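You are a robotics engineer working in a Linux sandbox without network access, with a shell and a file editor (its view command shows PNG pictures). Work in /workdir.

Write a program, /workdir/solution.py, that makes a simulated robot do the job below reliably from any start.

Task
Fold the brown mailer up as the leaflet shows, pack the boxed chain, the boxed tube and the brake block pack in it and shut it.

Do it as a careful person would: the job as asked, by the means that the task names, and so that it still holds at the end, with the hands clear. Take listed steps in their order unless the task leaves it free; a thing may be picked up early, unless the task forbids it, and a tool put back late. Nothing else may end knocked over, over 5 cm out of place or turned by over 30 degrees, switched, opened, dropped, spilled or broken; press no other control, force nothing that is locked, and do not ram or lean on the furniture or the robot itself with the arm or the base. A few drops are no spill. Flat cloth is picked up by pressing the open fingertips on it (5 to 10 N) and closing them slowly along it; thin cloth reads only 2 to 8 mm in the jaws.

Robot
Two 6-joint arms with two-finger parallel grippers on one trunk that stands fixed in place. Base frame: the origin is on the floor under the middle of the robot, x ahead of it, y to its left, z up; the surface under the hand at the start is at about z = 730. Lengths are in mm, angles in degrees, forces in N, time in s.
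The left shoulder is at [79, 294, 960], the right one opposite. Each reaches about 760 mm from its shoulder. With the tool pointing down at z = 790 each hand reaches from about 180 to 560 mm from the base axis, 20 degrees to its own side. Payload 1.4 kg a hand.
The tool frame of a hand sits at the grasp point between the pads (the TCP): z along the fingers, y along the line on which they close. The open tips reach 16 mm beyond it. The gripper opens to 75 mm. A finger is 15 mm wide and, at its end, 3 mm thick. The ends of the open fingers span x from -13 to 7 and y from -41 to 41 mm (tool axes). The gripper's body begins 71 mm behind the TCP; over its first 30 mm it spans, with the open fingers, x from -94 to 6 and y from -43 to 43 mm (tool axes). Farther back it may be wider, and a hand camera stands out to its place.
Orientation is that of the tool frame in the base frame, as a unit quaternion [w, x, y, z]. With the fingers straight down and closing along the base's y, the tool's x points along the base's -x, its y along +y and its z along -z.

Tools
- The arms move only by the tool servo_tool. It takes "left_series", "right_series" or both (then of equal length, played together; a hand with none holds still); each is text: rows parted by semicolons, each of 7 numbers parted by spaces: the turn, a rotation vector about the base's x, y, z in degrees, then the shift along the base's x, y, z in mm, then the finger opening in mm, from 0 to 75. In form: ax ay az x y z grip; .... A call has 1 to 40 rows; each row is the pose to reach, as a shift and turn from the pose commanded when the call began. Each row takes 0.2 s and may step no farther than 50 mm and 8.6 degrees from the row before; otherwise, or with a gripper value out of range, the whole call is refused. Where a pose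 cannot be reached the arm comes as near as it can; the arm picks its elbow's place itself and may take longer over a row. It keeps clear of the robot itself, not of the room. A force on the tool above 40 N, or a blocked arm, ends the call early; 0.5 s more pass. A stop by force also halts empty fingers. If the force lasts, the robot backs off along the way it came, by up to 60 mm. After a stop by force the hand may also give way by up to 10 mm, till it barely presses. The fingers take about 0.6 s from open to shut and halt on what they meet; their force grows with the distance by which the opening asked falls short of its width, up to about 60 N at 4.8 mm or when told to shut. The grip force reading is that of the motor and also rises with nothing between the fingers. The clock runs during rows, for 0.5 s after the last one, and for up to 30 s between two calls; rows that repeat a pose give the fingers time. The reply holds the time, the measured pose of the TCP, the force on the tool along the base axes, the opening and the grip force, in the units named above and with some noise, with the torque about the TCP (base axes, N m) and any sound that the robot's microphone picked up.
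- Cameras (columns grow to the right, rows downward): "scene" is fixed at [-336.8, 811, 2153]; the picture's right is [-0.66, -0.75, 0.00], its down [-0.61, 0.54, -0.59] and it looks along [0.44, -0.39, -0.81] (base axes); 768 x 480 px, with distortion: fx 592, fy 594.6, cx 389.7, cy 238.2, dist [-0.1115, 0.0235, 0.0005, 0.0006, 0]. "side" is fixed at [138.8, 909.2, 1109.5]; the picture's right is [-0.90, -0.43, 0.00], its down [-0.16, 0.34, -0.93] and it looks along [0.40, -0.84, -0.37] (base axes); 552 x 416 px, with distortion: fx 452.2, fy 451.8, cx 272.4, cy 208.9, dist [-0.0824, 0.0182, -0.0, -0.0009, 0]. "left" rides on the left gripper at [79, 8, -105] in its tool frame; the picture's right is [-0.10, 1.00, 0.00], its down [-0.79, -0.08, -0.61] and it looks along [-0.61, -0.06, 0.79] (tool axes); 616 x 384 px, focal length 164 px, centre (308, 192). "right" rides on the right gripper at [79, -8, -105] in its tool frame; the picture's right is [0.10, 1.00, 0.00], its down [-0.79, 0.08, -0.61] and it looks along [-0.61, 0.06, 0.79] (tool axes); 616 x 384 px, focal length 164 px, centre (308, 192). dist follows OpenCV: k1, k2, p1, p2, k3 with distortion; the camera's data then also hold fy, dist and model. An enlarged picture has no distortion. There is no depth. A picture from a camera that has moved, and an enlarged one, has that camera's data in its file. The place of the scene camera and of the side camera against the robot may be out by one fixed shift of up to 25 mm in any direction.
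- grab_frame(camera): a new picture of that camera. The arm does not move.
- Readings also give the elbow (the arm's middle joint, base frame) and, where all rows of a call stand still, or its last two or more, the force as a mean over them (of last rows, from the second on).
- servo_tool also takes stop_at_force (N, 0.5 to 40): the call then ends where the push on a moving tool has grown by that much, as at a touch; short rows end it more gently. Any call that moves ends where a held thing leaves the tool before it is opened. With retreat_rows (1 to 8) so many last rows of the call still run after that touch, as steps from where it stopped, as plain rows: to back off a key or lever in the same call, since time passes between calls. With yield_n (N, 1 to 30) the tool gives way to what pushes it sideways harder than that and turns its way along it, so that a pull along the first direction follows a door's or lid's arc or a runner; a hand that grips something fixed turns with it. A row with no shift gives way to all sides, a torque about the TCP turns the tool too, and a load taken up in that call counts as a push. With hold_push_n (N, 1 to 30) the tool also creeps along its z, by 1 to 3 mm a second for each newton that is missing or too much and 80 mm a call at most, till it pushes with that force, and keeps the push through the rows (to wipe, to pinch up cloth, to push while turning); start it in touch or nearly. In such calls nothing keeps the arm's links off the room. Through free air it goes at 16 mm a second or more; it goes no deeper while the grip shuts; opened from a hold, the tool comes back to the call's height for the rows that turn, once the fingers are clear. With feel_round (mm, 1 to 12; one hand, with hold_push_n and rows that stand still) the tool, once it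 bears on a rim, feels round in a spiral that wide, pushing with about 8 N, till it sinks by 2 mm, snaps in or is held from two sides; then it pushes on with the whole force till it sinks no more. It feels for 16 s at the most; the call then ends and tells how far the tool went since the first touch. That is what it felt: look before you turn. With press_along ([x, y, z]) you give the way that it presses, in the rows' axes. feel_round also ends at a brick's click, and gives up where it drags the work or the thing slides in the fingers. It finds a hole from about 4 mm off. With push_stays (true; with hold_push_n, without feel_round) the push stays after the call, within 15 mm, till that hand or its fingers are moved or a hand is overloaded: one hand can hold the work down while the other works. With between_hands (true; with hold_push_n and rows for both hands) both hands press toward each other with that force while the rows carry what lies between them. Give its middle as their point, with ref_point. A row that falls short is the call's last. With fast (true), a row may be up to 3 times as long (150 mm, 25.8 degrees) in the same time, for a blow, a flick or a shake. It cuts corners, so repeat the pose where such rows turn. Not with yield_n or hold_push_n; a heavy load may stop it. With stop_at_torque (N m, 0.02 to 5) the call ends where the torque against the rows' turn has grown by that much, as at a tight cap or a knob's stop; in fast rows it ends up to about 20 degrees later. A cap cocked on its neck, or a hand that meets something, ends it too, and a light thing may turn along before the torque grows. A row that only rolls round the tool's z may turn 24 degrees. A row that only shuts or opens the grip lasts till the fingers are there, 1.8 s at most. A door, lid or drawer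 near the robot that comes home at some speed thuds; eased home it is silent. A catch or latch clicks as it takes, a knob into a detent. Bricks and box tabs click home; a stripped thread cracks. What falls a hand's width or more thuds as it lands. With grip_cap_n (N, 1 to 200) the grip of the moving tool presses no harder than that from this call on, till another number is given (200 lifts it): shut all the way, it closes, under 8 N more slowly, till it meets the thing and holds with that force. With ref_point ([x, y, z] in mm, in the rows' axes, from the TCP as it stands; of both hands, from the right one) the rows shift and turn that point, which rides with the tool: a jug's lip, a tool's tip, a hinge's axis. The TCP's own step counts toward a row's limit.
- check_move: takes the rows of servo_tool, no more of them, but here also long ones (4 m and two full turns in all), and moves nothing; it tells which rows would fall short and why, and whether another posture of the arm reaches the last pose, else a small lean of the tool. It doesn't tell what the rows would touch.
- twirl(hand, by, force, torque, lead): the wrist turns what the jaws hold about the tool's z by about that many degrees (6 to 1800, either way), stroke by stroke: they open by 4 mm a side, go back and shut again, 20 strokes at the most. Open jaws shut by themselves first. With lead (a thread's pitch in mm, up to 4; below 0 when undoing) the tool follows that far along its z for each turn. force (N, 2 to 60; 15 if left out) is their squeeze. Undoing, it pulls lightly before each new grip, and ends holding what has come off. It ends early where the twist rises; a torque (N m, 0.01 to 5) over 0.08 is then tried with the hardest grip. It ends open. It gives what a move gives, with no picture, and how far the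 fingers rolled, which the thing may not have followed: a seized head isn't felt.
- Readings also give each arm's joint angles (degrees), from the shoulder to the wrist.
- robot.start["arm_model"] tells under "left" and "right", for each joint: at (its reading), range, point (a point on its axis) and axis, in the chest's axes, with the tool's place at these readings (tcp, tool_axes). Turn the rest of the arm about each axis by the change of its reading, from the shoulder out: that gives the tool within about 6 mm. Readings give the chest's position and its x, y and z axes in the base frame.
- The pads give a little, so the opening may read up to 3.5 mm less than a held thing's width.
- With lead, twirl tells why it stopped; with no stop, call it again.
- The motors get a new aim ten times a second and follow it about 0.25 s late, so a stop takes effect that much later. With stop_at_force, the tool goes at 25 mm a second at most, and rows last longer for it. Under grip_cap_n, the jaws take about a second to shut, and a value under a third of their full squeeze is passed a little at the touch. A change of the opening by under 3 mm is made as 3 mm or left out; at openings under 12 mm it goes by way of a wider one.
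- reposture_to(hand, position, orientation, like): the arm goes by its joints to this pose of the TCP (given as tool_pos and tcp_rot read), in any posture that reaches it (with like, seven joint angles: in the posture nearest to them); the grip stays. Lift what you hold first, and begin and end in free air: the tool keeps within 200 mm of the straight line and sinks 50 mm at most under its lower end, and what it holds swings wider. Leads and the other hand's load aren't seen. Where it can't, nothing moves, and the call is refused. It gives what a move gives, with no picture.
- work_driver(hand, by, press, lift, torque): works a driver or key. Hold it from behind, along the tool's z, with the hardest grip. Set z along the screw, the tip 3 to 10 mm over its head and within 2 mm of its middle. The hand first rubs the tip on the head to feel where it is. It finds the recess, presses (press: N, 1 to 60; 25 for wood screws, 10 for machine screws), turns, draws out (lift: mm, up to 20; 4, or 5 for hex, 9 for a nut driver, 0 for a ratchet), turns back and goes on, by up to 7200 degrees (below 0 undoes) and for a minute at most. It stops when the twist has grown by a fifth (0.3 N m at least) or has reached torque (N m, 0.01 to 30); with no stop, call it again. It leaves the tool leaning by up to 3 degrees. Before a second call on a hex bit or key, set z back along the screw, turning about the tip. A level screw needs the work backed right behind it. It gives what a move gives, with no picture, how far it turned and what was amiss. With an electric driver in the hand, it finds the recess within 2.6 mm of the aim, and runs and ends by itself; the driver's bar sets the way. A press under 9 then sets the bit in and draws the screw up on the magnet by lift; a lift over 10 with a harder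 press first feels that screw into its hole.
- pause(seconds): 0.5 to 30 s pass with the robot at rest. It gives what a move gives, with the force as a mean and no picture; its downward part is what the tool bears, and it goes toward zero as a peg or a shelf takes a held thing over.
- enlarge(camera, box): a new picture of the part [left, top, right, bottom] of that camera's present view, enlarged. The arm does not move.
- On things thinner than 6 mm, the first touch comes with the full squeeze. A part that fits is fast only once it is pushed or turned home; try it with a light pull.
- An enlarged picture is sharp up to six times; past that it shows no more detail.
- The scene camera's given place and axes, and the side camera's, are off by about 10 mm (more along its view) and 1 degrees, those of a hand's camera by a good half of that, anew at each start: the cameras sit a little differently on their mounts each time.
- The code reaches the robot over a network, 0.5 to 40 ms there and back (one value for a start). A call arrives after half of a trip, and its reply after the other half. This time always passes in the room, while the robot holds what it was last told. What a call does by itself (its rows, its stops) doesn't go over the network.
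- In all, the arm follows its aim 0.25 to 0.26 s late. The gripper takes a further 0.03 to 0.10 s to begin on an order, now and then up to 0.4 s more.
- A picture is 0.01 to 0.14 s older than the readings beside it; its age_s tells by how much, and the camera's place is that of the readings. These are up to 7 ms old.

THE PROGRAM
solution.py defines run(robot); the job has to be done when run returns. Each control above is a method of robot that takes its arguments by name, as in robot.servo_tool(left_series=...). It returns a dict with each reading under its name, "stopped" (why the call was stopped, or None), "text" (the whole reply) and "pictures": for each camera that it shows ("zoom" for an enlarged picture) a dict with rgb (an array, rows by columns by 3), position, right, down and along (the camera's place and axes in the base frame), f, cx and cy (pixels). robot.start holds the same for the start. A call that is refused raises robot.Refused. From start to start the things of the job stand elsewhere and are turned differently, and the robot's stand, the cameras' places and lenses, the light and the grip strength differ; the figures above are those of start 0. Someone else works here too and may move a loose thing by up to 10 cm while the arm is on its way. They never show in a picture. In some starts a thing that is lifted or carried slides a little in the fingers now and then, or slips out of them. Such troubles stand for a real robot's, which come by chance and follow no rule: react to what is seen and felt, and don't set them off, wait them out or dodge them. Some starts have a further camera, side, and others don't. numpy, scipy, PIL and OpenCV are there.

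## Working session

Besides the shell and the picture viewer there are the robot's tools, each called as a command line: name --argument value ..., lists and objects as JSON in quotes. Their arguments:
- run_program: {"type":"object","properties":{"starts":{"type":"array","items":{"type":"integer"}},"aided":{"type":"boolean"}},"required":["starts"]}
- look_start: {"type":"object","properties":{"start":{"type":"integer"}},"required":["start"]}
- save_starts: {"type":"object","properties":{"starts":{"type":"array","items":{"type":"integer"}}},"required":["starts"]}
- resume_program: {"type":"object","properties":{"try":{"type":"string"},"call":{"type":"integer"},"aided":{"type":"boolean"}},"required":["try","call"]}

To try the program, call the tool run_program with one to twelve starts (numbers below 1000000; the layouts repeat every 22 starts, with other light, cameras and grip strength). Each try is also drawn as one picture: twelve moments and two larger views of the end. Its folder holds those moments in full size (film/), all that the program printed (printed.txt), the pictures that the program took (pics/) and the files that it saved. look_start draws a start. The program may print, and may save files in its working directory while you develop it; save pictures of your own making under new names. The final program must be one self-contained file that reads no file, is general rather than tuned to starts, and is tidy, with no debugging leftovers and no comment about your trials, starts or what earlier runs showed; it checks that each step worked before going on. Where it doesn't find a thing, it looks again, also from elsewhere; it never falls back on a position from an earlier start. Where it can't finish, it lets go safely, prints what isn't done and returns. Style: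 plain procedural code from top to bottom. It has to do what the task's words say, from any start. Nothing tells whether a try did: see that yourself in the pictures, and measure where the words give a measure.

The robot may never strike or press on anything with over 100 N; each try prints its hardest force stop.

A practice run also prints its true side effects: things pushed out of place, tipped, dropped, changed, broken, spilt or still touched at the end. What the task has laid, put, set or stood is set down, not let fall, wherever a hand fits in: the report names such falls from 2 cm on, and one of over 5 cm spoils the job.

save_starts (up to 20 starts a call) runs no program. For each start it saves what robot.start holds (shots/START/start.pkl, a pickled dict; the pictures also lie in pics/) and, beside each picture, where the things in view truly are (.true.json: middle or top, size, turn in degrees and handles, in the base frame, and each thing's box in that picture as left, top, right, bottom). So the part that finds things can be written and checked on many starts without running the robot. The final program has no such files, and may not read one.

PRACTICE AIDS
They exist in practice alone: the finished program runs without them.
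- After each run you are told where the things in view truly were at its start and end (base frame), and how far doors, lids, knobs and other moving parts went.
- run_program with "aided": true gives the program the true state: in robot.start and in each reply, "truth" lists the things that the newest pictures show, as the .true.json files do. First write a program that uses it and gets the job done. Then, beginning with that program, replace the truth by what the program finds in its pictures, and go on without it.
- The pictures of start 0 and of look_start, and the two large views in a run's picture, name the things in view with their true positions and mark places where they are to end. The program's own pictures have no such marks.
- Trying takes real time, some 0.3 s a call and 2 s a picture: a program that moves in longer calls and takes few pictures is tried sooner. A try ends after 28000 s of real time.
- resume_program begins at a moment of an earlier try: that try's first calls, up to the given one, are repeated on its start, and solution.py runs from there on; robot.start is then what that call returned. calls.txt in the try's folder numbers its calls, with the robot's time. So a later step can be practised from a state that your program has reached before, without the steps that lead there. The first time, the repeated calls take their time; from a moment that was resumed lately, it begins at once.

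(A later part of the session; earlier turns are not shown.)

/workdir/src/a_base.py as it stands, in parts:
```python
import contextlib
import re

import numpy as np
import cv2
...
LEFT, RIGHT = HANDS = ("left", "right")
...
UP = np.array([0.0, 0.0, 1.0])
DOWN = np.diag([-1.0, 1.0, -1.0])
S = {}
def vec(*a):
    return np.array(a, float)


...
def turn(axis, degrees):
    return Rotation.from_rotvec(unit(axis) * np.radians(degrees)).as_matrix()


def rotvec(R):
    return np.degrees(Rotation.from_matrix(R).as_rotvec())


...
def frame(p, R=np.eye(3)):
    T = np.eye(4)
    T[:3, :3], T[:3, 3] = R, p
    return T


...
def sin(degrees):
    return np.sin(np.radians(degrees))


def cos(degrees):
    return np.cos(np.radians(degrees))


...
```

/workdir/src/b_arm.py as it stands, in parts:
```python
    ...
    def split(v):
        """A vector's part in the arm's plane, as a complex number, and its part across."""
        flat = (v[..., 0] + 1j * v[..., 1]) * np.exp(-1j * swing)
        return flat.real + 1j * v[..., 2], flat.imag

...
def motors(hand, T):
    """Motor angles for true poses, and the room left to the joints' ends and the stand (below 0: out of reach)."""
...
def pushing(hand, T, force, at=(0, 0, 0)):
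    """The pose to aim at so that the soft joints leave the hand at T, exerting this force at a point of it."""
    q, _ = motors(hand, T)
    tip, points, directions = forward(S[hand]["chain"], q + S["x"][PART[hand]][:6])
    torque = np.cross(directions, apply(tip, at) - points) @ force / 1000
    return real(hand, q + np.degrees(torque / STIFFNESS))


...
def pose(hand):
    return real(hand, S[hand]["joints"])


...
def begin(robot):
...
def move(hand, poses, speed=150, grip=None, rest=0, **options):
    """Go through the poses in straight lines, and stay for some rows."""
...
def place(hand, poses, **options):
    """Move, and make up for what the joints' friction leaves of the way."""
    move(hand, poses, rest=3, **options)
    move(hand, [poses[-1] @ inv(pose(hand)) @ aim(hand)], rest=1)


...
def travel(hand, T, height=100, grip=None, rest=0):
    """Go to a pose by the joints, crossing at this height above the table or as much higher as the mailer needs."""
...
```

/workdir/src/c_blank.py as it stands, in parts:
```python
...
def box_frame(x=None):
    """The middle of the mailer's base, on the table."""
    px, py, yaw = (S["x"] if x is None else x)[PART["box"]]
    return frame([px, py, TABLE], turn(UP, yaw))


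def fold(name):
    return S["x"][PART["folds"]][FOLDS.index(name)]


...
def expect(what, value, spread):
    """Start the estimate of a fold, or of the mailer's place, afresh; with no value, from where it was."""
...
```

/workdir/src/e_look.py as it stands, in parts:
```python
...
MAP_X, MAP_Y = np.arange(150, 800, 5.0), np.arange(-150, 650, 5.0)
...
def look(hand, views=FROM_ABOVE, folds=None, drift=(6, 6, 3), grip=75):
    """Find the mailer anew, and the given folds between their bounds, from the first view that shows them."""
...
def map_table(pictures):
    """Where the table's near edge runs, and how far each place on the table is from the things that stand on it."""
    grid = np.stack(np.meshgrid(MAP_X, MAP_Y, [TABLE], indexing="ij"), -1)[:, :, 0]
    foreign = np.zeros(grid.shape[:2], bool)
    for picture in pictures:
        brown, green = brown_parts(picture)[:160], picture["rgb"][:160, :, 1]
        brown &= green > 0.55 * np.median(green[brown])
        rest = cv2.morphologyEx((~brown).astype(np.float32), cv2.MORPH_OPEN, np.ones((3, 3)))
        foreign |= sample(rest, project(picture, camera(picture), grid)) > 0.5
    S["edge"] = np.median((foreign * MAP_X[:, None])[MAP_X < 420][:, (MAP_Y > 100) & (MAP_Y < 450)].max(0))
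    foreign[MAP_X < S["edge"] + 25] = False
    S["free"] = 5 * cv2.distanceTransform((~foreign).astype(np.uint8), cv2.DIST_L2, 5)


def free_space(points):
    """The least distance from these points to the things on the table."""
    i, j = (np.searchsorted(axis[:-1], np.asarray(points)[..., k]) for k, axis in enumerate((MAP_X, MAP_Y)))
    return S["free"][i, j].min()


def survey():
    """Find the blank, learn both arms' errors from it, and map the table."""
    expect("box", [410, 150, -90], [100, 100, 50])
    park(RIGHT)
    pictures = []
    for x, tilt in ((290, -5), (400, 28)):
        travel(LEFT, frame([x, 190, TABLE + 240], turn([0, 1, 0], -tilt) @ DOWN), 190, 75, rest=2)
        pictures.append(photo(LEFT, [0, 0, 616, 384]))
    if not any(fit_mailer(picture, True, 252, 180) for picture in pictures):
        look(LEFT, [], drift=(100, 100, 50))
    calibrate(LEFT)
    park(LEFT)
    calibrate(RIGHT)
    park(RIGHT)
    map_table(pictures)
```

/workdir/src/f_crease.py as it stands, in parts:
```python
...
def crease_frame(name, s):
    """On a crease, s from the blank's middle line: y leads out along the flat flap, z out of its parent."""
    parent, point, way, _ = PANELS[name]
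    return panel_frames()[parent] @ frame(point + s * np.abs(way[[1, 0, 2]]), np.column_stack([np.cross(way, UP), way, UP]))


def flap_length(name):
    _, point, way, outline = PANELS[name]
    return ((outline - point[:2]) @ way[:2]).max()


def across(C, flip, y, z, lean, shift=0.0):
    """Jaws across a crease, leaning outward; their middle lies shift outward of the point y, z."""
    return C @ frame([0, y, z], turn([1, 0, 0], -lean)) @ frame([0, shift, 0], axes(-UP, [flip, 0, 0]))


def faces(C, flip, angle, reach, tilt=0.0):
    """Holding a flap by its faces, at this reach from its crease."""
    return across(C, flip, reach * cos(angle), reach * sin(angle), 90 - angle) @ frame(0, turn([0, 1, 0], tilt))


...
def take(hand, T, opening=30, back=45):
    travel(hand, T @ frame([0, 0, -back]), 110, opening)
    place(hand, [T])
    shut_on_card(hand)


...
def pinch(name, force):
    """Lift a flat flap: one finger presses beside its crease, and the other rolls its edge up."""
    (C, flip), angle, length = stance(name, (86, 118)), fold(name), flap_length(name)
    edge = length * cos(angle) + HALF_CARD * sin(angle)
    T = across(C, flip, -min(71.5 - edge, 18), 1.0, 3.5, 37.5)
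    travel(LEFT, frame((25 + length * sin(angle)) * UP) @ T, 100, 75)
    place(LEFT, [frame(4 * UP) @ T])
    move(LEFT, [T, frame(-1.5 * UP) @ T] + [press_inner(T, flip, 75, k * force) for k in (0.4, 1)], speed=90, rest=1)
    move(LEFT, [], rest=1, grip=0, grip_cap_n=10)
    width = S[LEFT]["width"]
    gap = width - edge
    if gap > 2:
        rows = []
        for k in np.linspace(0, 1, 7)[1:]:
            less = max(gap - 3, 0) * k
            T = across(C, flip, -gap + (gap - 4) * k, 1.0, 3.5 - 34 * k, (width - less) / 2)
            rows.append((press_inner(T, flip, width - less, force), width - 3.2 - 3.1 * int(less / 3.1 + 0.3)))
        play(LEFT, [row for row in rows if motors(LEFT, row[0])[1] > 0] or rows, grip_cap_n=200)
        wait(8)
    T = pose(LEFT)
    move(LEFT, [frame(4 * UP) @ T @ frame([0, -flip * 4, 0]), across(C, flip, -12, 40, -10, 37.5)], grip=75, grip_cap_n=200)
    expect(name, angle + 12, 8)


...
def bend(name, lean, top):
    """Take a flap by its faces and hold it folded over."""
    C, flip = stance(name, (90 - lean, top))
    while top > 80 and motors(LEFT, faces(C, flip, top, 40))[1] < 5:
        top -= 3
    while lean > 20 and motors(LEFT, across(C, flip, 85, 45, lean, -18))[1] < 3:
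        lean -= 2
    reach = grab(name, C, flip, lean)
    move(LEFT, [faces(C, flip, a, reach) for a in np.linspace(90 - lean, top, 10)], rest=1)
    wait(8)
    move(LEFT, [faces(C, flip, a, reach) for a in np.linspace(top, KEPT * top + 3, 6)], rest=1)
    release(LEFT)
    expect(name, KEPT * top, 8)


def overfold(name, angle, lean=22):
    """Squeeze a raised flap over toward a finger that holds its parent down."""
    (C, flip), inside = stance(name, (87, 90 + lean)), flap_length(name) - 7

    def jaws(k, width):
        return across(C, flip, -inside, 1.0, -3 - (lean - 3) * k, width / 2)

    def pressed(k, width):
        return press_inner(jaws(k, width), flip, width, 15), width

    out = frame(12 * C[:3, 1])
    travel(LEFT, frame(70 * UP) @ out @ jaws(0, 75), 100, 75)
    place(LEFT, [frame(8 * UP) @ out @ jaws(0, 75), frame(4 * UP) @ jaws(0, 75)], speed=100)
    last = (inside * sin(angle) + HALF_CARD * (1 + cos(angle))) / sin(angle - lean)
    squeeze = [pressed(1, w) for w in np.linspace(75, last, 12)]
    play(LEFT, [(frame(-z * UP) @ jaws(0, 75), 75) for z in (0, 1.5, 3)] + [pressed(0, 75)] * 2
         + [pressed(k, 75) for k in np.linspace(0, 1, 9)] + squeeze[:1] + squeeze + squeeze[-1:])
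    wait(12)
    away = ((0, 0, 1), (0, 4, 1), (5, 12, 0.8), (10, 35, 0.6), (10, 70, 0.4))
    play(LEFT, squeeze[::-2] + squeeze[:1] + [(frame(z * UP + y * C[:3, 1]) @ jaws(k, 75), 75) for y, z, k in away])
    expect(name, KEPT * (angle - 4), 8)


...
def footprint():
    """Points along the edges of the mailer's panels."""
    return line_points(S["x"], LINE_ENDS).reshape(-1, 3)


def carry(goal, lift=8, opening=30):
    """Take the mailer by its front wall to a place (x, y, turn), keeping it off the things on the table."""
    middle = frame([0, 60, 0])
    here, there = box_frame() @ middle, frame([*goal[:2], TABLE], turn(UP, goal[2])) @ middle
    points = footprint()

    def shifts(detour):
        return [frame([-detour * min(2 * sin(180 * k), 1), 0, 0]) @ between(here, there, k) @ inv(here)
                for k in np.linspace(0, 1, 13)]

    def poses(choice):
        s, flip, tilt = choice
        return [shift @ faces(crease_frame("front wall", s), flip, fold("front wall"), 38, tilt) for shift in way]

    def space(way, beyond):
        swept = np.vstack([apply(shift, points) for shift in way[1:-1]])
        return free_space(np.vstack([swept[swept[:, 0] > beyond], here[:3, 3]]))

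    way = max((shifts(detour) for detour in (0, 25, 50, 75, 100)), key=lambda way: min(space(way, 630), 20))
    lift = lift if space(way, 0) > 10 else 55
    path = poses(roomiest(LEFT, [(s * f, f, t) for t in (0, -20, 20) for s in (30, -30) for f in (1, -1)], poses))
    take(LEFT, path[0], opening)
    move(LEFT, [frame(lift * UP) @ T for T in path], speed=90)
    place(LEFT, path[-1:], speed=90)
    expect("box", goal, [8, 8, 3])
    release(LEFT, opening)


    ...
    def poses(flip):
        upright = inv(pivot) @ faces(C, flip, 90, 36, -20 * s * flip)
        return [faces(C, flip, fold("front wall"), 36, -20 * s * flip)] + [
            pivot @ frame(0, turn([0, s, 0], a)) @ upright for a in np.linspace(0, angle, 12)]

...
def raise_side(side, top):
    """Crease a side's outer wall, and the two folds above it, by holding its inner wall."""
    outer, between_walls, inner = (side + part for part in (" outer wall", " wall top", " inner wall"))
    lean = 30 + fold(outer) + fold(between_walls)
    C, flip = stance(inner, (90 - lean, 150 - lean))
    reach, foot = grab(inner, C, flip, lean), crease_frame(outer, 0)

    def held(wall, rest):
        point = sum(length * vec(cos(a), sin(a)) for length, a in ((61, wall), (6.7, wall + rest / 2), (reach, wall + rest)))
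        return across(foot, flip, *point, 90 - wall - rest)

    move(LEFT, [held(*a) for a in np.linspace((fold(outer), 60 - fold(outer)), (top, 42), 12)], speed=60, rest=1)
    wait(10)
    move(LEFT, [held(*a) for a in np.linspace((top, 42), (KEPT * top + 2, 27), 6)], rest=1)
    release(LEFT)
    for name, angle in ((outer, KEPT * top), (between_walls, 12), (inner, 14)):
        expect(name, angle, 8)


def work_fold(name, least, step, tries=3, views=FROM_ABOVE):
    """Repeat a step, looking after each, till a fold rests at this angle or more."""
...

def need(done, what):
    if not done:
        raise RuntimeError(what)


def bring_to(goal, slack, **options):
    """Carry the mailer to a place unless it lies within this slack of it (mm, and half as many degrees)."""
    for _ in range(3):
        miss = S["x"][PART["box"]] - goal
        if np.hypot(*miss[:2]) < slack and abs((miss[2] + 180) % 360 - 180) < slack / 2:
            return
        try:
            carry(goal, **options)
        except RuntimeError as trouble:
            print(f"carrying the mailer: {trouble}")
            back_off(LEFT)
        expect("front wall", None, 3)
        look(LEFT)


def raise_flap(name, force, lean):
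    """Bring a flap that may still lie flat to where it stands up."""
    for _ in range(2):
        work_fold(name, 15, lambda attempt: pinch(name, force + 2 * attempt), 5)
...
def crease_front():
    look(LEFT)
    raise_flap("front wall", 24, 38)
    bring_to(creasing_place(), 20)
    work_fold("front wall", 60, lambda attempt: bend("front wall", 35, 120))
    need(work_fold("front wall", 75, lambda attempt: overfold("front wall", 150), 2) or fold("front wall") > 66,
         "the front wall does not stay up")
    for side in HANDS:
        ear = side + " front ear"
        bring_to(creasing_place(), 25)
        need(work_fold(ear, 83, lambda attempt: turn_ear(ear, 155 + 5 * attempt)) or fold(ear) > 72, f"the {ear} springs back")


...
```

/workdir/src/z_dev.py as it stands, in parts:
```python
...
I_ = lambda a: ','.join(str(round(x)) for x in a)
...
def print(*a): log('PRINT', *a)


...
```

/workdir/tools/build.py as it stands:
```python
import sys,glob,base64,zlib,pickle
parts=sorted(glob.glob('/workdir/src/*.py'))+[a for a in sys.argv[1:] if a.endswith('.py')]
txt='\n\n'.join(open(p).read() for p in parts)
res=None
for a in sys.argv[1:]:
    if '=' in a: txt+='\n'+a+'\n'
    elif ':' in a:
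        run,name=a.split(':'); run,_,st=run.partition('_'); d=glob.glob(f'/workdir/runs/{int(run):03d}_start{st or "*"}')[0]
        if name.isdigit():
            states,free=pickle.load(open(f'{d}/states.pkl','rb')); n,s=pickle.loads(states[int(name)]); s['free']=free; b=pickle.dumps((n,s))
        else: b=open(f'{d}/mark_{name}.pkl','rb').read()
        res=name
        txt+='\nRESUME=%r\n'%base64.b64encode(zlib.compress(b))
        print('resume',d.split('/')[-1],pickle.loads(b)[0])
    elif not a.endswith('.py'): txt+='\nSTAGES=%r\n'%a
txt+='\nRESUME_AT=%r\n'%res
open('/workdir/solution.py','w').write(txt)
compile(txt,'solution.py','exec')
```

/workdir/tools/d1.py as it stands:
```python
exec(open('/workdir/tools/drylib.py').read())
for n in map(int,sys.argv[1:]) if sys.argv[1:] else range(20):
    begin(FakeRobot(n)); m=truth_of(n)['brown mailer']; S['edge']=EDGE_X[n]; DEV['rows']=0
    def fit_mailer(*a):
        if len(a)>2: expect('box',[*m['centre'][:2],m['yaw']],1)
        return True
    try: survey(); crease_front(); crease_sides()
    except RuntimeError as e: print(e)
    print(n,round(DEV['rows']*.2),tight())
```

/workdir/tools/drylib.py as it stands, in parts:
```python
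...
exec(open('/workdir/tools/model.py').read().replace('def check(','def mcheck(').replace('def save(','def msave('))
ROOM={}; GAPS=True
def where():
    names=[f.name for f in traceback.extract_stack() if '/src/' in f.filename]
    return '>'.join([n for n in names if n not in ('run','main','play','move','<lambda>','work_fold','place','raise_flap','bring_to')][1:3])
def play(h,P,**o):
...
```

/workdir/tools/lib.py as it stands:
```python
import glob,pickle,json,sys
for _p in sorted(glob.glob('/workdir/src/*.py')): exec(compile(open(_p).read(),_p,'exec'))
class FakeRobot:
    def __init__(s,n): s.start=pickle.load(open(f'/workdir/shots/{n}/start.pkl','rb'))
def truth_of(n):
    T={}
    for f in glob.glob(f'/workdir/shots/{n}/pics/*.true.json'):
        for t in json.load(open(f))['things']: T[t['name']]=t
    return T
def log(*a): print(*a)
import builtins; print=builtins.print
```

```bash
cd /workdir && cat > tools/ed.py <<'E'
import re
def sub(f,a,b,n=1):
    p='/workdir/src/'+f+'.py'; s=open(p).read(); assert s.count(a)>=1,(f,a); assert n!=1 or s.count(a)==1,('many',a); open(p,'w').write(s.replace(a,b))
def put(f,txt,after=None):
    """replace (or add) top-level functions"""
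    p='/workdir/src/'+f+'.py'; s=open(p).read().rstrip('\n')+'\n\n\n'
    for body in re.split(r'\n\n\n(?=def )',txt.strip('\n')):
        name=re.match(r'def (\w+)',body)[1]; m=re.search(rf'^def {name}\(.*?\n\n\n',s,re.S|re.M)
        if m: s=s[:m.start()]+body+'\n\n\n'+s[m.end():]
        elif after: m=re.search(rf'^def {after}\(.*?\n\n\n',s,re.S|re.M); s=s[:m.end()]+body+'\n\n\n'+s[m.end():]
        else: s+=body+'\n\n\n'
        after=name
    open(p,'w').write(s.rstrip('\n')+'\n')
def drop(f,*names):
    p='/workdir/src/'+f+'.py'; s=open(p).read().rstrip('\n')+'\n\n\n'
    for name in names:
        s,n=re.subn(rf'^def {name}\(.*?\n\n\n','',s,1,re.S|re.M); assert n,name
    open(p,'w').write(s.rstrip('\n')+'\n')
E
cat > tools/show.py <<'E'
import sys,re,glob
s=''.join(open(p).read().rstrip('\n')+'\n\n\n' for p in sorted(glob.glob('/workdir/src/*.py')))
for n in sys.argv[1:]: print(re.search(rf'^def {n}\(.*?\n\n\n',s,re.S|re.M)[0].rstrip('\n'))
E
python3 - <<'E'
exec(open('/workdir/tools/ed.py').read())
put('b_arm','''
def in_reach(hand, poses):
    """The poses up to the first that is out of reach."""
    return poses[:np.argmin(np.r_[motors(hand, poses)[1] > 3, False])]


def roomiest(hand, choices, poses):
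    """The choice whose poses stay in reach the longest, and leave the joints the most room."""
    def room(path):
        return len(in_reach(hand, path)), min(motors(hand, in_reach(hand, path) or path)[1].min(), 25)

    return max(choices, key=lambda choice: room(poses(choice)))
''','park')
sub('e_look','(400, 28)','(400, 38)')
sub('e_look','''    foreign[MAP_X < S["edge"] + 25] = False
''','''    foreign[MAP_X < S["edge"] + 25] = False
    foreign = cv2.morphologyEx(foreign.astype(np.uint8), cv2.MORPH_CLOSE, np.ones((1, 31))) > 0
''')
put('f_crease','''
def under_edge(C, flip, lean):
    """The way on which a leaning hand gets its outer finger under the edge of a flap."""
    return [across(C, flip, 60 + k * sin(lean), 3 + k * cos(lean), lean, -18) for k in (45, 0)]


def stance(name, poses):
    """A place on a crease, over the table, and a side for the camera, from which the hand best reaches the poses."""
    places = {"front wall": (45, -45), "back ear": (84,), "inner wall": (0, -25)}[" ".join(name.split()[-2:])]
    creases = [crease_frame(name, s) for s in places]
    creases = [C for C in creases if C[0, 3] > S["edge"] + 10] or [max(creases, key=lambda C: C[0, 3])]
    return roomiest(LEFT, [(C, flip) for C in creases for flip in (1, -1)], lambda choice: poses(*choice))


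def widest_lean(name, most):
    """How far the hand can lean out to get under a flap."""
    for lean in range(most, 0, -2):
        if len(in_reach(LEFT, under_edge(*stance(name, lambda *at: under_edge(*at, lean)), lean))) == 2:
            return lean
    return 0
''','faces')
sub('f_crease','''    (C, flip), angle, length = stance(name, (86, 118)), fold(name), flap_length(name)
''','''    C, flip = stance(name, lambda *at: [across(*at, -10, 1, lean, 37.5) for lean in (4, -10, -20, -30)])
    angle, length = fold(name), flap_length(name)
''')
sub('f_crease','''    C, flip = stance(name, (90 - lean, top))
    while top > 80 and motors(LEFT, faces(C, flip, top, 40))[1] < 5:
        top -= 3
    while lean > 20 and motors(LEFT, across(C, flip, 85, 45, lean, -18))[1] < 3:
        lean -= 2
''','''    C, flip = stance(name, lambda *at: under_edge(*at, lean) + [faces(*at, a, 40) for a in range(80, top, 4)])
    while top > 80 and motors(LEFT, faces(C, flip, top, 40))[1] < 5:
        top -= 3
''')
sub('f_crease','''    (C, flip), inside = stance(name, (87, 90 + lean)), flap_length(name) - 7
''','''    inside = flap_length(name) - 7
    C, flip = stance(name, lambda *at: [across(*at, -inside, 1, -a, 37.5) for a in (3, lean)])
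''')
sub('f_crease','stance(inner, (90 - lean, 150 - lean))','stance(inner, lambda *at: under_edge(*at, lean) + [faces(*at, 150 - lean, 38)])')
sub('f_crease','''        s, flip, tilt = choice
        return [shift @ faces(crease_frame("front wall", s), flip, fold("front wall"), 38, tilt) for shift in way]
''','''        angle, tilt, s, flip = choice
        C = crease_frame("front wall", s * flip)
        held = faces(C, flip, angle, 38, tilt)
        first = frame(faces(C, flip, fold("front wall"), 50)[:3, 3] - faces(C, flip, angle, 50)[:3, 3]) @ held
        return [first @ frame([0, 0, -45]), first] + [shift @ held for shift in way]
''')
sub('f_crease','''    path = poses(roomiest(LEFT, [(s * f, f, t) for t in (0, -20, 20) for s in (30, -30) for f in (1, -1)], poses))
    take(LEFT, path[0], opening)
    move(LEFT, [frame(lift * UP) @ T for T in path], speed=90)
    place(LEFT, path[-1:], speed=90)
    expect("box", goal, [8, 8, 3])
''','''    path = in_reach(LEFT, poses(roomiest(LEFT, product((fold("front wall"), 90), (0, -20, 20), (30, -30), (1, -1)), poses)))
    need(len(path) > 3, "the front wall is out of reach")
    take(LEFT, path[1], opening)
    move(LEFT, [frame(lift * UP) @ T for T in path[2:]], speed=90)
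    place(LEFT, path[-1:], speed=90)
    expect_moved(way[len(path) - 3], [8, 8, 3])
''')
sub('a_base','import re\n','import re\nfrom itertools import product\n')
put('c_blank','''
def expect_moved(shift, spread):
    B = shift @ box_frame()
    expect("box", [*B[:2, 3], rotvec(B[:3, :3])[2]], spread)
''','expect')
drop('f_crease','need')
put('a_base','''
def need(done, what):
    if not done:
        raise RuntimeError(what)
''')
put('f_crease','''
def push_out(way):
    """Slide the flat blank away from the robot, with the fingertips on its base."""
    T = frame(box_frame()[:3, 3] + 3 * UP, turn([0, 1, 0], -8) @ DOWN)
    travel(LEFT, frame(30 * UP) @ T, 100, 40)
    place(LEFT, [frame(3 * UP) @ T])
    move(LEFT, [pushing(LEFT, frame([x, 0, 0]) @ T, vec(push, 0, -14)) for x, push in ((0, 0), (0, 6), (way, 6))], speed=50, rest=2)
    move(LEFT, [frame(z * UP) @ pose(LEFT) for z in (0, 40)])
    expect_moved(frame([0.7 * way, 0, 0]), [15, 8, 3])
    look(LEFT)


def raise_flap(name, force, most):
    """Bring a flap that may still lie flat to where it stands up."""
    for _ in range(2):
        work_fold(name, min(53 - widest_lean(name, most), 40), lambda attempt: pinch(name, force + 2 * attempt), 5)
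        if work_fold(name, 45, lambda attempt: bend(name, widest_lean(name, most), 117), 2):
            return
    raise RuntimeError(f"the {name} does not come up")
''','bring_to')
sub('f_crease','''    look(LEFT)
    raise_flap("front wall", 24, 38)
''','''    look(LEFT)
    for _ in range(4):
        if widest_lean("front wall", 38) < 20 and box_frame()[0, 3] < 370 and free_space(footprint() + [30, 0, 0]) > 5:
            push_out(30)
    raise_flap("front wall", 24, 38)
''')
sub('f_crease','bend("front wall", 35, 120)','bend("front wall", widest_lean("front wall", 30), 120)')
E
sed -i 's/^EDGE_X=.*/EDGE_X=[x-38 for x in [240,353,165,335,270,270,220,265,208,235,235,230,230,268,200,240,240,255,205,185]]/' tools/drylib.py; sed -i 's/GAPS=True/GAPS=False/' tools/drylib.py
sed -i 's/try: survey(); crease_front/try: survey(); print("lean",widest_lean("front wall",38),end=" "); crease_front/' tools/d1.py; python3 tools/d1.py
```

```text
lean 38 0 466 {'park>travel': 3, 'bend>grab': 3}
lean 32 1 462 {'park>travel': 2, 'bend>grab': 2}
lean 38 2 462 {'park>travel': 4, 'bend>grab': 3}
lean 38 3 473 {'pinch>travel': 5, 'pinch': 5, 'bend>grab': 3}
lean 38 4 461 {'park>travel': 4, 'bend>grab': 3}
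lean 38 5 464 {'park>travel': 2, 'bend>grab': 3}
lean 32 6 467 {'park>travel': 2, 'bend>grab': 3}
lean 38 7 468 {'bend>grab': 3}
lean 0 8 504 {'bend>grab': 3}
lean 34 9 467 {'park>travel': 3, 'bend>grab': 3}
lean 34 10 471 {'bend>grab': 3}
lean 20 11 489 {'travel': 5, 'bend>grab': 3}
lean 10 12 514 {'bend>grab': 3, 'bend': 5, 'bend>release': 5}
lean 38 13 464 {'park>travel': 4, 'bend>grab': 3}
lean 38 14 469 {'park>travel': 5, 'bend>grab': 3}
lean 36 15 468 {'park>travel': 5, 'bend>grab': 3}
lean 34 16 469 {'park>travel': 2, 'travel': 5, 'bend>grab': 3}
lean 38 17 464 {'park>travel': 3, 'bend>grab': 3}
lean 30 18 494 {'park>travel': 4, 'look>travel': -11, 'bend>grab': 2, 'bend': -6, 'bend>release': -11}
lean 38 19 469 {'bend>grab': 3}<string>:17: DeprecationWarning: 'count' is passed as positional argument
```

```bash
cd /workdir && sed -i "s/'',s,1,re.S|re.M)/'',s,count=1,flags=re.S|re.M)/" tools/ed.py && cat > /tmp/t3.py <<'E'
exec(open('/workdir/tools/drylib.py').read())
begin(FakeRobot(18)); expect('box',[405,272,28],1); S['edge']=170
print(S[L]['chain']['range'].tolist())
for s in (45,-45):
  for f in (1,-1):
    C=crease_frame('front wall',s)
    P=under_edge(C,f,38)+under_edge(C,f,30)+[faces(C,f,a,40) for a in (80,100,117)]
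    q,r=motors(L,P); print(s,f,I_(r),[I_(a[3:]) for a in q[[0,4,6]]])
E
python3 /tmp/t3.py
```

```text
[[-148.0, 173.0], [-88.0, 118.0], [2.0, 175.0], [-88.0, 88.0], [2.0, 178.0], [-118.0, 118.0]]
45 1 -98,-73,-67,-48,24,46,60 ['109,114,55', '64,98,37', '28,65,23']
45 -1 -50,-21,-11,-6,-17,-26,-33 ['112,110,-118', '52,97,-135', '14,66,-151']
-45 1 -48,-20,-10,5,36,49,37 ['112,110,62', '52,97,45', '14,66,29']
-45 -1 -12,2,4,3,-7,-16,-23 ['100,105,-110', '46,96,-125', '2,68,-141']
```

```bash
cd /workdir && python3 - <<'E'
exec(open('/workdir/tools/ed.py').read())
put('f_crease','''
def under_edge(C, flip, lean):
    """The way on which a leaning hand gets its outer finger under the edge of a flap and brings that upright."""
    return [across(C, flip, 60 + k * sin(lean), 3 + k * cos(lean), lean, -18) for k in (45, 0)] + [faces(C, flip, 98, 40)]


def widest_lean(name, most):
    """How far the hand can lean out to get under a flap."""
    for lean in range(most, 0, -2):
        if motors(LEFT, under_edge(*stance(name, lambda *at: under_edge(*at, lean)), lean))[1].min() > 4:
            return lean
    return 0
''')
sub('f_crease','under_edge(*at, lean) + [faces(*at, 150 - lean, 38)])','under_edge(*at, lean))')
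sub('f_crease','range(80, top, 4)','range(100, top, 4)')
E
python3 tools/d1.py 0 1 3 8 18 19; python3 tools/build.py survey,crease_front,crease_sides
```

```text
lean 38 0 466 {'park>travel': 3, 'bend>grab': 3}
lean 30 1 462 {'park>travel': 2, 'bend>grab': 2}
lean 38 3 473 {'pinch>travel': 5, 'pinch': 5, 'bend>grab': 3}
lean 0 8 495 {'bend>grab': 3}
lean 24 18 492 {'park>travel': 4, 'bend>grab': 1}
lean 38 19 469 {'bend>grab': 3}
```

run_program --starts '[1,3,8,18]' --aided true

```text
start 1: the program ran to its end; ended at 682 s after 269 calls; force stops 0; side effects: none; picture: runs/080_start1/film.png
truly, at the start (base frame, mm): brown mailer middle [434.0, 298.0, 731.0], turned -98.0 degrees; boxed chain middle [654.0, -149.0, 749.0], turned 57.0 degrees; brown mailer inside top [438.0, 298.0, 733.0], turned -98.0 degrees; boxed tube middle [586.0, -103.0, 755.0], turned 54.0 degrees; brake block pack middle [718.0, -191.0, 748.0], turned 56.0 degrees; brown mailer right front ear middle [330.0, 191.0, 731.0], turned to -0.0 degrees (shut 90.0, open 0.0); brown mailer right wall top middle [412.0, 137.0, 731.0], turned to 0.0 degrees (shut 90.0, open 0.0); brown mailer right inner wall middle [407.0, 104.0, 731.0], turned to 0.0 degrees (shut 90.0, open 0.0); brown mailer right outer wall middle [417.0, 171.0, 731.0], turned to -0.0 degrees (shut 90.0, open 0.0); brown mailer front wall middle [346.0, 311.0, 731.0], turned to -0.0 degrees (shut 90.0, open 0.0); brown mailer right back ear middle [505.0, 166.0, 731.0], turned to 0.0 degrees (shut 90.0, open 0.0); brown mailer back wall middle [523.0, 286.0, 731.0], turned to -0.0 degrees (shut 90.0, open 0.0); brown mailer left front ear middle [364.0, 430.0, 731.0], turned to -0.0 degrees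 (shut 90.0, open 0.0); brown mailer right lid wing middle [596.0, 165.0, 731.0], turned to 0.0 degrees (shut 90.0, open 0.0); brown mailer left outer wall middle [452.0, 426.0, 731.0], turned to -0.0 degrees (shut 90.0, open 0.0); brown mailer lid middle [610.0, 274.0, 731.0], turned to -0.0 degrees (shut 90.0, open 0.0)
truly, at the end (base frame, mm): brown mailer middle [409.0, 293.0, 732.0], turned -87.0 degrees; boxed chain middle [654.0, -149.0, 749.0], turned 57.0 degrees; brown mailer inside top [413.0, 294.0, 733.0], turned -87.0 degrees; boxed tube middle [586.0, -103.0, 755.0], turned 54.0 degrees; brake block pack middle [718.0, -191.0, 748.0], turned 56.0 degrees; brown mailer front wall middle [339.0, 290.0, 760.0], turned to 68.9 degrees (shut 90.0, open 0.0); brown mailer left front ear middle [359.0, 386.0, 768.0], turned to 89.5 degrees (shut 90.0, open 0.0); brown mailer right front ear middle [369.0, 196.0, 768.0], turned to 89.8 degrees (shut 90.0, open 0.0); brown mailer left inner wall middle [401.0, 453.0, 807.0], turned to 9.3 degrees (shut 90.0, open 0.0); brown mailer left wall top middle [401.0, 436.0, 779.0], turned to 4.4 degrees (shut 90.0, open 0.0); brown mailer left outer wall middle [403.0, 413.0, 754.0], turned to 46.6 degrees (shut 90.0, open 0.0); brown mailer right outer wall middle [415.0, 169.0, 747.0], turned to 30.0 degrees (shut 90.0, open 0.0); brown mailer left back ear middle [492.0, 392.0, 758.0], turned to 92.0 degrees (shut 90.0, open 0.0); brown mailer back wall middle [498.0, 298.0, 732.0], turned to -0.0 degrees (shut 90.0, open 0.0); brown mailer right back ear middle [502.0, 204.0, 758.0], turned to 92.0 degrees (shut 90.0, open 0.0); brown mailer right wall top middle [417.0, 139.0, 764.0], turned to 0.8 degrees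 (shut 90.0, open 0.0)
truly, parts that move: brown mailer right front ear turns from 90 (shut) to 0 (open) degrees: -0 at the start, -0.4 to 152.1 on the way, 89.8 at the end; brown mailer right wall top turns from 90 (shut) to 0 (open) degrees: 0 at the start, 0 to 2 on the way, 0.8 at the end; brown mailer right inner wall turns from 90 (shut) to 0 (open) degrees: 0 at the start, 0 to 1.7 on the way, 0.9 at the end; brown mailer right outer wall turns from 90 (shut) to 0 (open) degrees: -0 at the start, -0 to 62.1 on the way, 30 at the end; brown mailer front wall turns from 90 (shut) to 0 (open) degrees: -0 at the start, -0 to 118.3 on the way, 68.9 at the end; brown mailer right back ear turns from 90 (shut) to 0 (open) degrees: 0 at the start, 0 to 154.7 on the way, 92 at the end; brown mailer back wall turns from 90 (shut) to 0 (open) degrees: -0 at the start, -0.3 to 5.9 on the way, -0 at the end; brown mailer left front ear turns from 90 (shut) to 0 (open) degrees: -0 at the start, -1.1 to 151.7 on the way, 89.5 at the end

start 3: the program ran to its end; ended at 305 s after 129 calls; force stops 0; side effects: none; picture: runs/080_start3/film.png
truly, at the start (base frame, mm): brown mailer middle [404.0, -5.0, 731.0], turned -103.0 degrees; boxed chain middle [444.0, -348.0, 749.0], turned 108.0 degrees; brown mailer inside top [408.0, -6.0, 733.0], turned -103.0 degrees; boxed tube middle [366.0, -371.0, 755.0], turned 105.0 degrees; brake block pack middle [517.0, -326.0, 748.0], turned 107.0 degrees; brown mailer front wall middle [317.0, 15.0, 731.0], turned to 0.0 degrees (shut 90.0, open 0.0); brown mailer right front ear middle [290.0, -103.0, 731.0], turned to -0.0 degrees (shut 90.0, open 0.0); bicycle spares board middle [443.0, -348.0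, 734.0], turned 107.0 degrees; brown mailer right inner wall middle [359.0, -196.0, 731.0], turned to 0.0 degrees (shut 90.0, open 0.0); brown mailer left front ear middle [346.0, 133.0, 731.0], turned to -0.0 degrees (shut 90.0, open 0.0); brown mailer right outer wall middle [374.0, -131.0, 731.0], turned to -0.0 degrees (shut 90.0, open 0.0); brown mailer right wall top middle [366.0, -164.0, 731.0], turned to 0.0 degrees (shut 90.0, open 0.0); brown mailer left outer wall middle [434.0, 120.0, 731.0], turned to -0.0 degrees (shut 90.0, open 0.0); brown mailer back wall middle [491.0, -26.0, 731.0], turned to -0.0 degrees (shut 90.0, open 0.0); brown mailer left wall top middle [441.0, 153.0, 731.0], turned to 0.0 degrees (shut 90.0, open 0.0); brown mailer right back ear middle [462.0, -144.0, 731.0], turned to 0.0 degrees (shut 90.0, open 0.0)
truly, at the end (base frame, mm): brown mailer middle [410.0, 306.0, 732.0], turned -88.0 degrees; boxed chain middle [444.0, -348.0, 749.0], turned 108.0 degrees; brown mailer inside top [414.0, 306.0, 733.0], turned -88.0 degrees; boxed tube middle [366.0, -371.0, 755.0], turned 105.0 degrees; brake block pack middle [517.0, -326.0, 748.0], turned 107.0 degrees; brown mailer front wall middle [337.0, 303.0, 758.0], turned to 61.7 degrees (shut 90.0, open 0.0); brown mailer right front ear middle [342.0, 182.0, 757.0], turned to 0.0 degrees (shut 90.0, open 0.0); brown mailer left front ear middle [332.0, 424.0, 757.0], turned to -0.0 degrees (shut 90.0, open 0.0); brown mailer back wall middle [499.0, 309.0, 732.0], turned to -0.0 degrees (shut 90.0, open 0.0); brown mailer right outer wall middle [415.0, 177.0, 732.0], turned to 0.0 degrees (shut 90.0, open 0.0); brown mailer left outer wall middle [405.0, 435.0, 732.0],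 turned to 0.0 degrees (shut 90.0, open 0.0); brown mailer right wall top middle [416.0, 143.0, 732.0], turned to 0.0 degrees (shut 90.0, open 0.0); brown mailer left wall top middle [403.0, 468.0, 732.0], turned to 0.1 degrees (shut 90.0, open 0.0); brown mailer left back ear middle [493.0, 430.0, 732.0], turned to 1.2 degrees (shut 90.0, open 0.0); brown mailer right back ear middle [503.0, 188.0, 732.0], turned to 0.1 degrees (shut 90.0, open 0.0); bicycle spares board middle [443.0, -348.0, 734.0], turned 107.0 degrees
truly, parts that move: brown mailer front wall turns from 90 (shut) to 0 (open) degrees: 0 at the start, 0 to 106.3 on the way, 61.7 at the end; brown mailer right front ear turns from 90 (shut) to 0 (open) degrees: -0 at the start, -0 to -0 on the way, 0 at the end; brown mailer right inner wall turns from 90 (shut) to 0 (open) degrees: 0 at the start, 0 to 0 on the way, 0 at the end; brown mailer left front ear turns from 90 (shut) to 0 (open) degrees: -0 at the start, -0 to -0 on the way, -0 at the end; brown mailer right outer wall turns from 90 (shut) to 0 (open) degrees: -0 at the start, -0 to 0.4 on the way, 0 at the end; brown mailer right wall top turns from 90 (shut) to 0 (open) degrees: 0 at the start, 0 to 0.1 on the way, 0 at the end; brown mailer left outer wall turns from 90 (shut) to 0 (open) degrees: -0 at the start, -0 to 1.7 on the way, 0 at the end; brown mailer back wall turns from 90 (shut) to 0 (open) degrees: -0 at the start, -0 to 2.8 on the way, -0 at the end

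start 8: the program ran to its end; ended at 419 s after 196 calls; force stops 0; side effects: none; picture: runs/080_start8/film.png
truly, at the start (base frame, mm): brown mailer middle [297.0, 132.0, 731.0], turned -70.0 degrees; boxed chain middle [501.0, -251.0, 749.0], turned 74.0 degrees; brown mailer inside top [301.0, 134.0, 733.0], turned -70.0 degrees; boxed tube middle [422.0, -227.0, 755.0], turned 71.0 degrees; brake block pack middle [573.0, -273.0, 748.0], turned 73.0 degrees; brown mailer right outer wall middle [342.0, 11.0, 731.0], turned to -0.0 degrees (shut 90.0, open 0.0); brown mailer right wall top middle [354.0, -20.0, 731.0], turned to 0.0 degrees (shut 90.0, open 0.0); brown mailer right back ear middle [422.0, 50.0, 731.0], turned to 0.0 degrees (shut 90.0, open 0.0); brown mailer back wall middle [381.0, 164.0, 731.0], turned to -0.0 degrees (shut 90.0, open 0.0); brown mailer right front ear middle [257.0, -12.0, 731.0], turned to -0.0 degrees (shut 90.0, open 0.0); brown mailer front wall middle [213.0, 101.0, 731.0], turned to 0.0 degrees (shut 90.0, open 0.0); brown mailer right inner wall middle [365.0, -51.0, 731.0], turned to 0.0 degrees (shut 90.0, open 0.0); bicycle spares board middle [499.0, -250.0, 734.0], turned 73.0 degrees; brown mailer right lid wing middle [502.0, 92.0, 731.0], turned to 0.0 degrees (shut 90.0, open 0.0); brown mailer lid middle [463.0, 194.0, 731.0], turned to -0.0 degrees (shut 90.0, open 0.0); brown mailer left outer wall middle [252.0, 253.0, 731.0], turned to -0.0 degrees (shut 90.0, open 0.0)
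truly, at the end (base frame, mm): brown mailer middle [369.0, 296.0, 732.0], turned -90.0 degrees; boxed chain middle [501.0, -251.0, 749.0], turned 74.0 degrees; brown mailer inside top [373.0, 296.0, 733.0], turned -90.0 degrees; boxed tube middle [422.0, -227.0, 755.0], turned 71.0 degrees; brake block pack middle [573.0, -273.0, 748.0], turned 73.0 degrees; brown mailer front wall middle [299.0, 295.0, 760.0], turned to 68.5 degrees (shut 90.0, open 0.0); brown mailer left front ear middle [323.0, 390.0, 768.0], turned to 90.5 degrees (shut 90.0, open 0.0); brown mailer right front ear middle [325.0, 201.0, 768.0], turned to 90.5 degrees (shut 90.0, open 0.0); brown mailer back wall middle [459.0, 296.0, 732.0], turned to -0.0 degrees (shut 90.0, open 0.0); brown mailer left outer wall middle [368.0, 425.0, 732.0], turned to 0.5 degrees (shut 90.0, open 0.0); brown mailer right outer wall middle [370.0, 167.0, 732.0], turned to 0.1 degrees (shut 90.0, open 0.0); brown mailer left back ear middle [457.0, 418.0, 732.0], turned to 1.2 degrees (shut 90.0, open 0.0); brown mailer right back ear middle [458.0, 175.0, 732.0], turned to 0.4 degrees (shut 90.0, open 0.0); brown mailer left wall top middle [368.0, 459.0, 732.0], turned to 0.1 degrees (shut 90.0, open 0.0); brown mailer right wall top middle [371.0, 133.0, 732.0], turned to -0.0 degrees (shut 90.0, open 0.0); brown mailer lid middle [547.0, 297.0, 732.0], turned to 0.1 degrees (shut 90.0, open 0.0)
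truly, parts that move: brown mailer right outer wall turns from 90 (shut) to 0 (open) degrees: -0 at the start, -0 to 0.5 on the way, 0.1 at the end; brown mailer right wall top turns from 90 (shut) to 0 (open) degrees: 0 at the start, -0.1 to 0 on the way, -0 at the end; brown mailer right back ear turns from 90 (shut) to 0 (open) degrees: 0 at the start, 0 to 0.5 on the way, 0.4 at the end; brown mailer back wall turns from 90 (shut) to 0 (open) degrees: -0 at the start, -0.1 to 2 on the way, -0 at the end; brown mailer right front ear turns from 90 (shut) to 0 (open) degrees: -0 at the start, -0.9 to 151.5 on the way, 90.5 at the end; brown mailer front wall turns from 90 (shut) to 0 (open) degrees: 0 at the start, 0 to 118.6 on the way, 68.5 at the end; brown mailer right inner wall turns from 90 (shut) to 0 (open) degrees: 0 at the start, 0 to 0 on the way, -0 at the end; brown mailer right lid wing turns from 90 (shut) to 0 (open) degrees: 0 at the start, 0 to 0.2 on the way, 0.2 at the end

start 18: the program ran to its end; ended at 402 s after 173 calls; force stops 0; side effects: none; picture: runs/080_start18/film.png
truly, at the start (base frame, mm): brown mailer middle [405.0, 272.0, 731.0], turned 28.0 degrees; boxed chain middle [469.0, -96.0, 749.0], turned -114.0 degrees; brown mailer inside top [403.0, 275.0, 733.0], turned 28.0 degrees; boxed tube middle [543.0, -130.0, 755.0], turned -117.0 degrees; brake block pack middle [399.0, -65.0, 748.0], turned -115.0 degrees; brown mailer left outer wall middle [291.0, 211.0, 731.0], turned to -0.0 degrees (shut 90.0, open 0.0); brown mailer left wall top middle [262.0, 195.0, 731.0], turned to 0.0 degrees (shut 90.0, open 0.0); brown mailer left back ear middle [257.0, 292.0, 731.0], turned to 0.0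 degrees (shut 90.0, open 0.0); brown mailer left front ear middle [340.0, 137.0, 731.0], turned to -0.0 degrees (shut 90.0, open 0.0); brown mailer left inner wall middle [232.0, 179.0, 731.0], turned to 0.0 degrees (shut 90.0, open 0.0); brown mailer front wall middle [447.0, 193.0, 731.0], turned to 0.0 degrees (shut 90.0, open 0.0); brown mailer back wall middle [363.0, 351.0, 731.0], turned to -0.0 degrees (shut 90.0, open 0.0); brown mailer left lid wing middle [224.0, 377.0, 731.0], turned to 0.0 degrees (shut 90.0, open 0.0); brown mailer lid middle [321.0, 428.0, 731.0], turned to -0.0 degrees (shut 90.0, open 0.0); brown mailer right outer wall middle [519.0, 333.0, 731.0], turned to -0.0 degrees (shut 90.0, open 0.0); brown mailer right back ear middle [470.0, 407.0, 731.0], turned to 0.0 degrees (shut 90.0, open 0.0)
truly, at the end (base frame, mm): brown mailer middle [364.0, 309.0, 732.0], turned -88.0 degrees; boxed chain middle [469.0, -96.0, 749.0], turned -114.0 degrees; brown mailer inside top [368.0, 309.0, 733.0], turned -88.0 degrees; boxed tube middle [543.0, -130.0, 755.0], turned -117.0 degrees; brake block pack middle [399.0, -65.0, 748.0], turned -115.0 degrees; brown mailer front wall middle [295.0, 307.0, 760.0], turned to 69.2 degrees (shut 90.0, open 0.0); brown mailer right front ear middle [323.0, 214.0, 768.0], turned to 91.2 degrees (shut 90.0, open 0.0); brown mailer left front ear middle [316.0, 403.0, 768.0], turned to 89.8 degrees (shut 90.0, open 0.0); brown mailer back wall middle [454.0, 312.0, 731.0], turned to 0.0 degrees (shut 90.0, open 0.0); brown mailer left outer wall middle [360.0, 438.0, 732.0], turned to 0.4 degrees (shut 90.0, open 0.0); brown mailer right outer wall middle [369.0, 180.0, 732.0], turned to 0.0 degrees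 (shut 90.0, open 0.0); brown mailer left back ear middle [448.0, 433.0, 732.0], turned to 0.6 degrees (shut 90.0, open 0.0); brown mailer right back ear middle [456.0, 191.0, 732.0], turned to 0.7 degrees (shut 90.0, open 0.0); brown mailer left wall top middle [359.0, 472.0, 732.0], turned to -0.0 degrees (shut 90.0, open 0.0); brown mailer right wall top middle [370.0, 147.0, 732.0], turned to -0.0 degrees (shut 90.0, open 0.0); brown mailer lid middle [542.0, 315.0, 732.0], turned to 0.1 degrees (shut 90.0, open 0.0)
truly, parts that move: brown mailer left outer wall turns from 90 (shut) to 0 (open) degrees: -0 at the start, -0 to 0.6 on the way, 0.4 at the end; brown mailer left wall top turns from 90 (shut) to 0 (open) degrees: 0 at the start, 0 to 0 on the way, -0 at the end; brown mailer left back ear turns from 90 (shut) to 0 (open) degrees: 0 at the start, 0 to 0.6 on the way, 0.6 at the end; brown mailer left front ear turns from 90 (shut) to 0 (open) degrees: -0 at the start, -0.1 to 150.5 on the way, 89.8 at the end; brown mailer left inner wall turns from 90 (shut) to 0 (open) degrees: 0 at the start, 0 to 0 on the way, -0 at the end; brown mailer front wall turns from 90 (shut) to 0 (open) degrees: 0 at the start, 0 to 122.4 on the way, 69.2 at the end; brown mailer back wall turns from 90 (shut) to 0 (open) degrees: -0 at the start, -0 to 2.3 on the way, 0 at the end; brown mailer left lid wing turns from 90 (shut) to 0 (open) degrees: 0 at the start, 0 to 0.1 on the way, 0.1 at the end
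```

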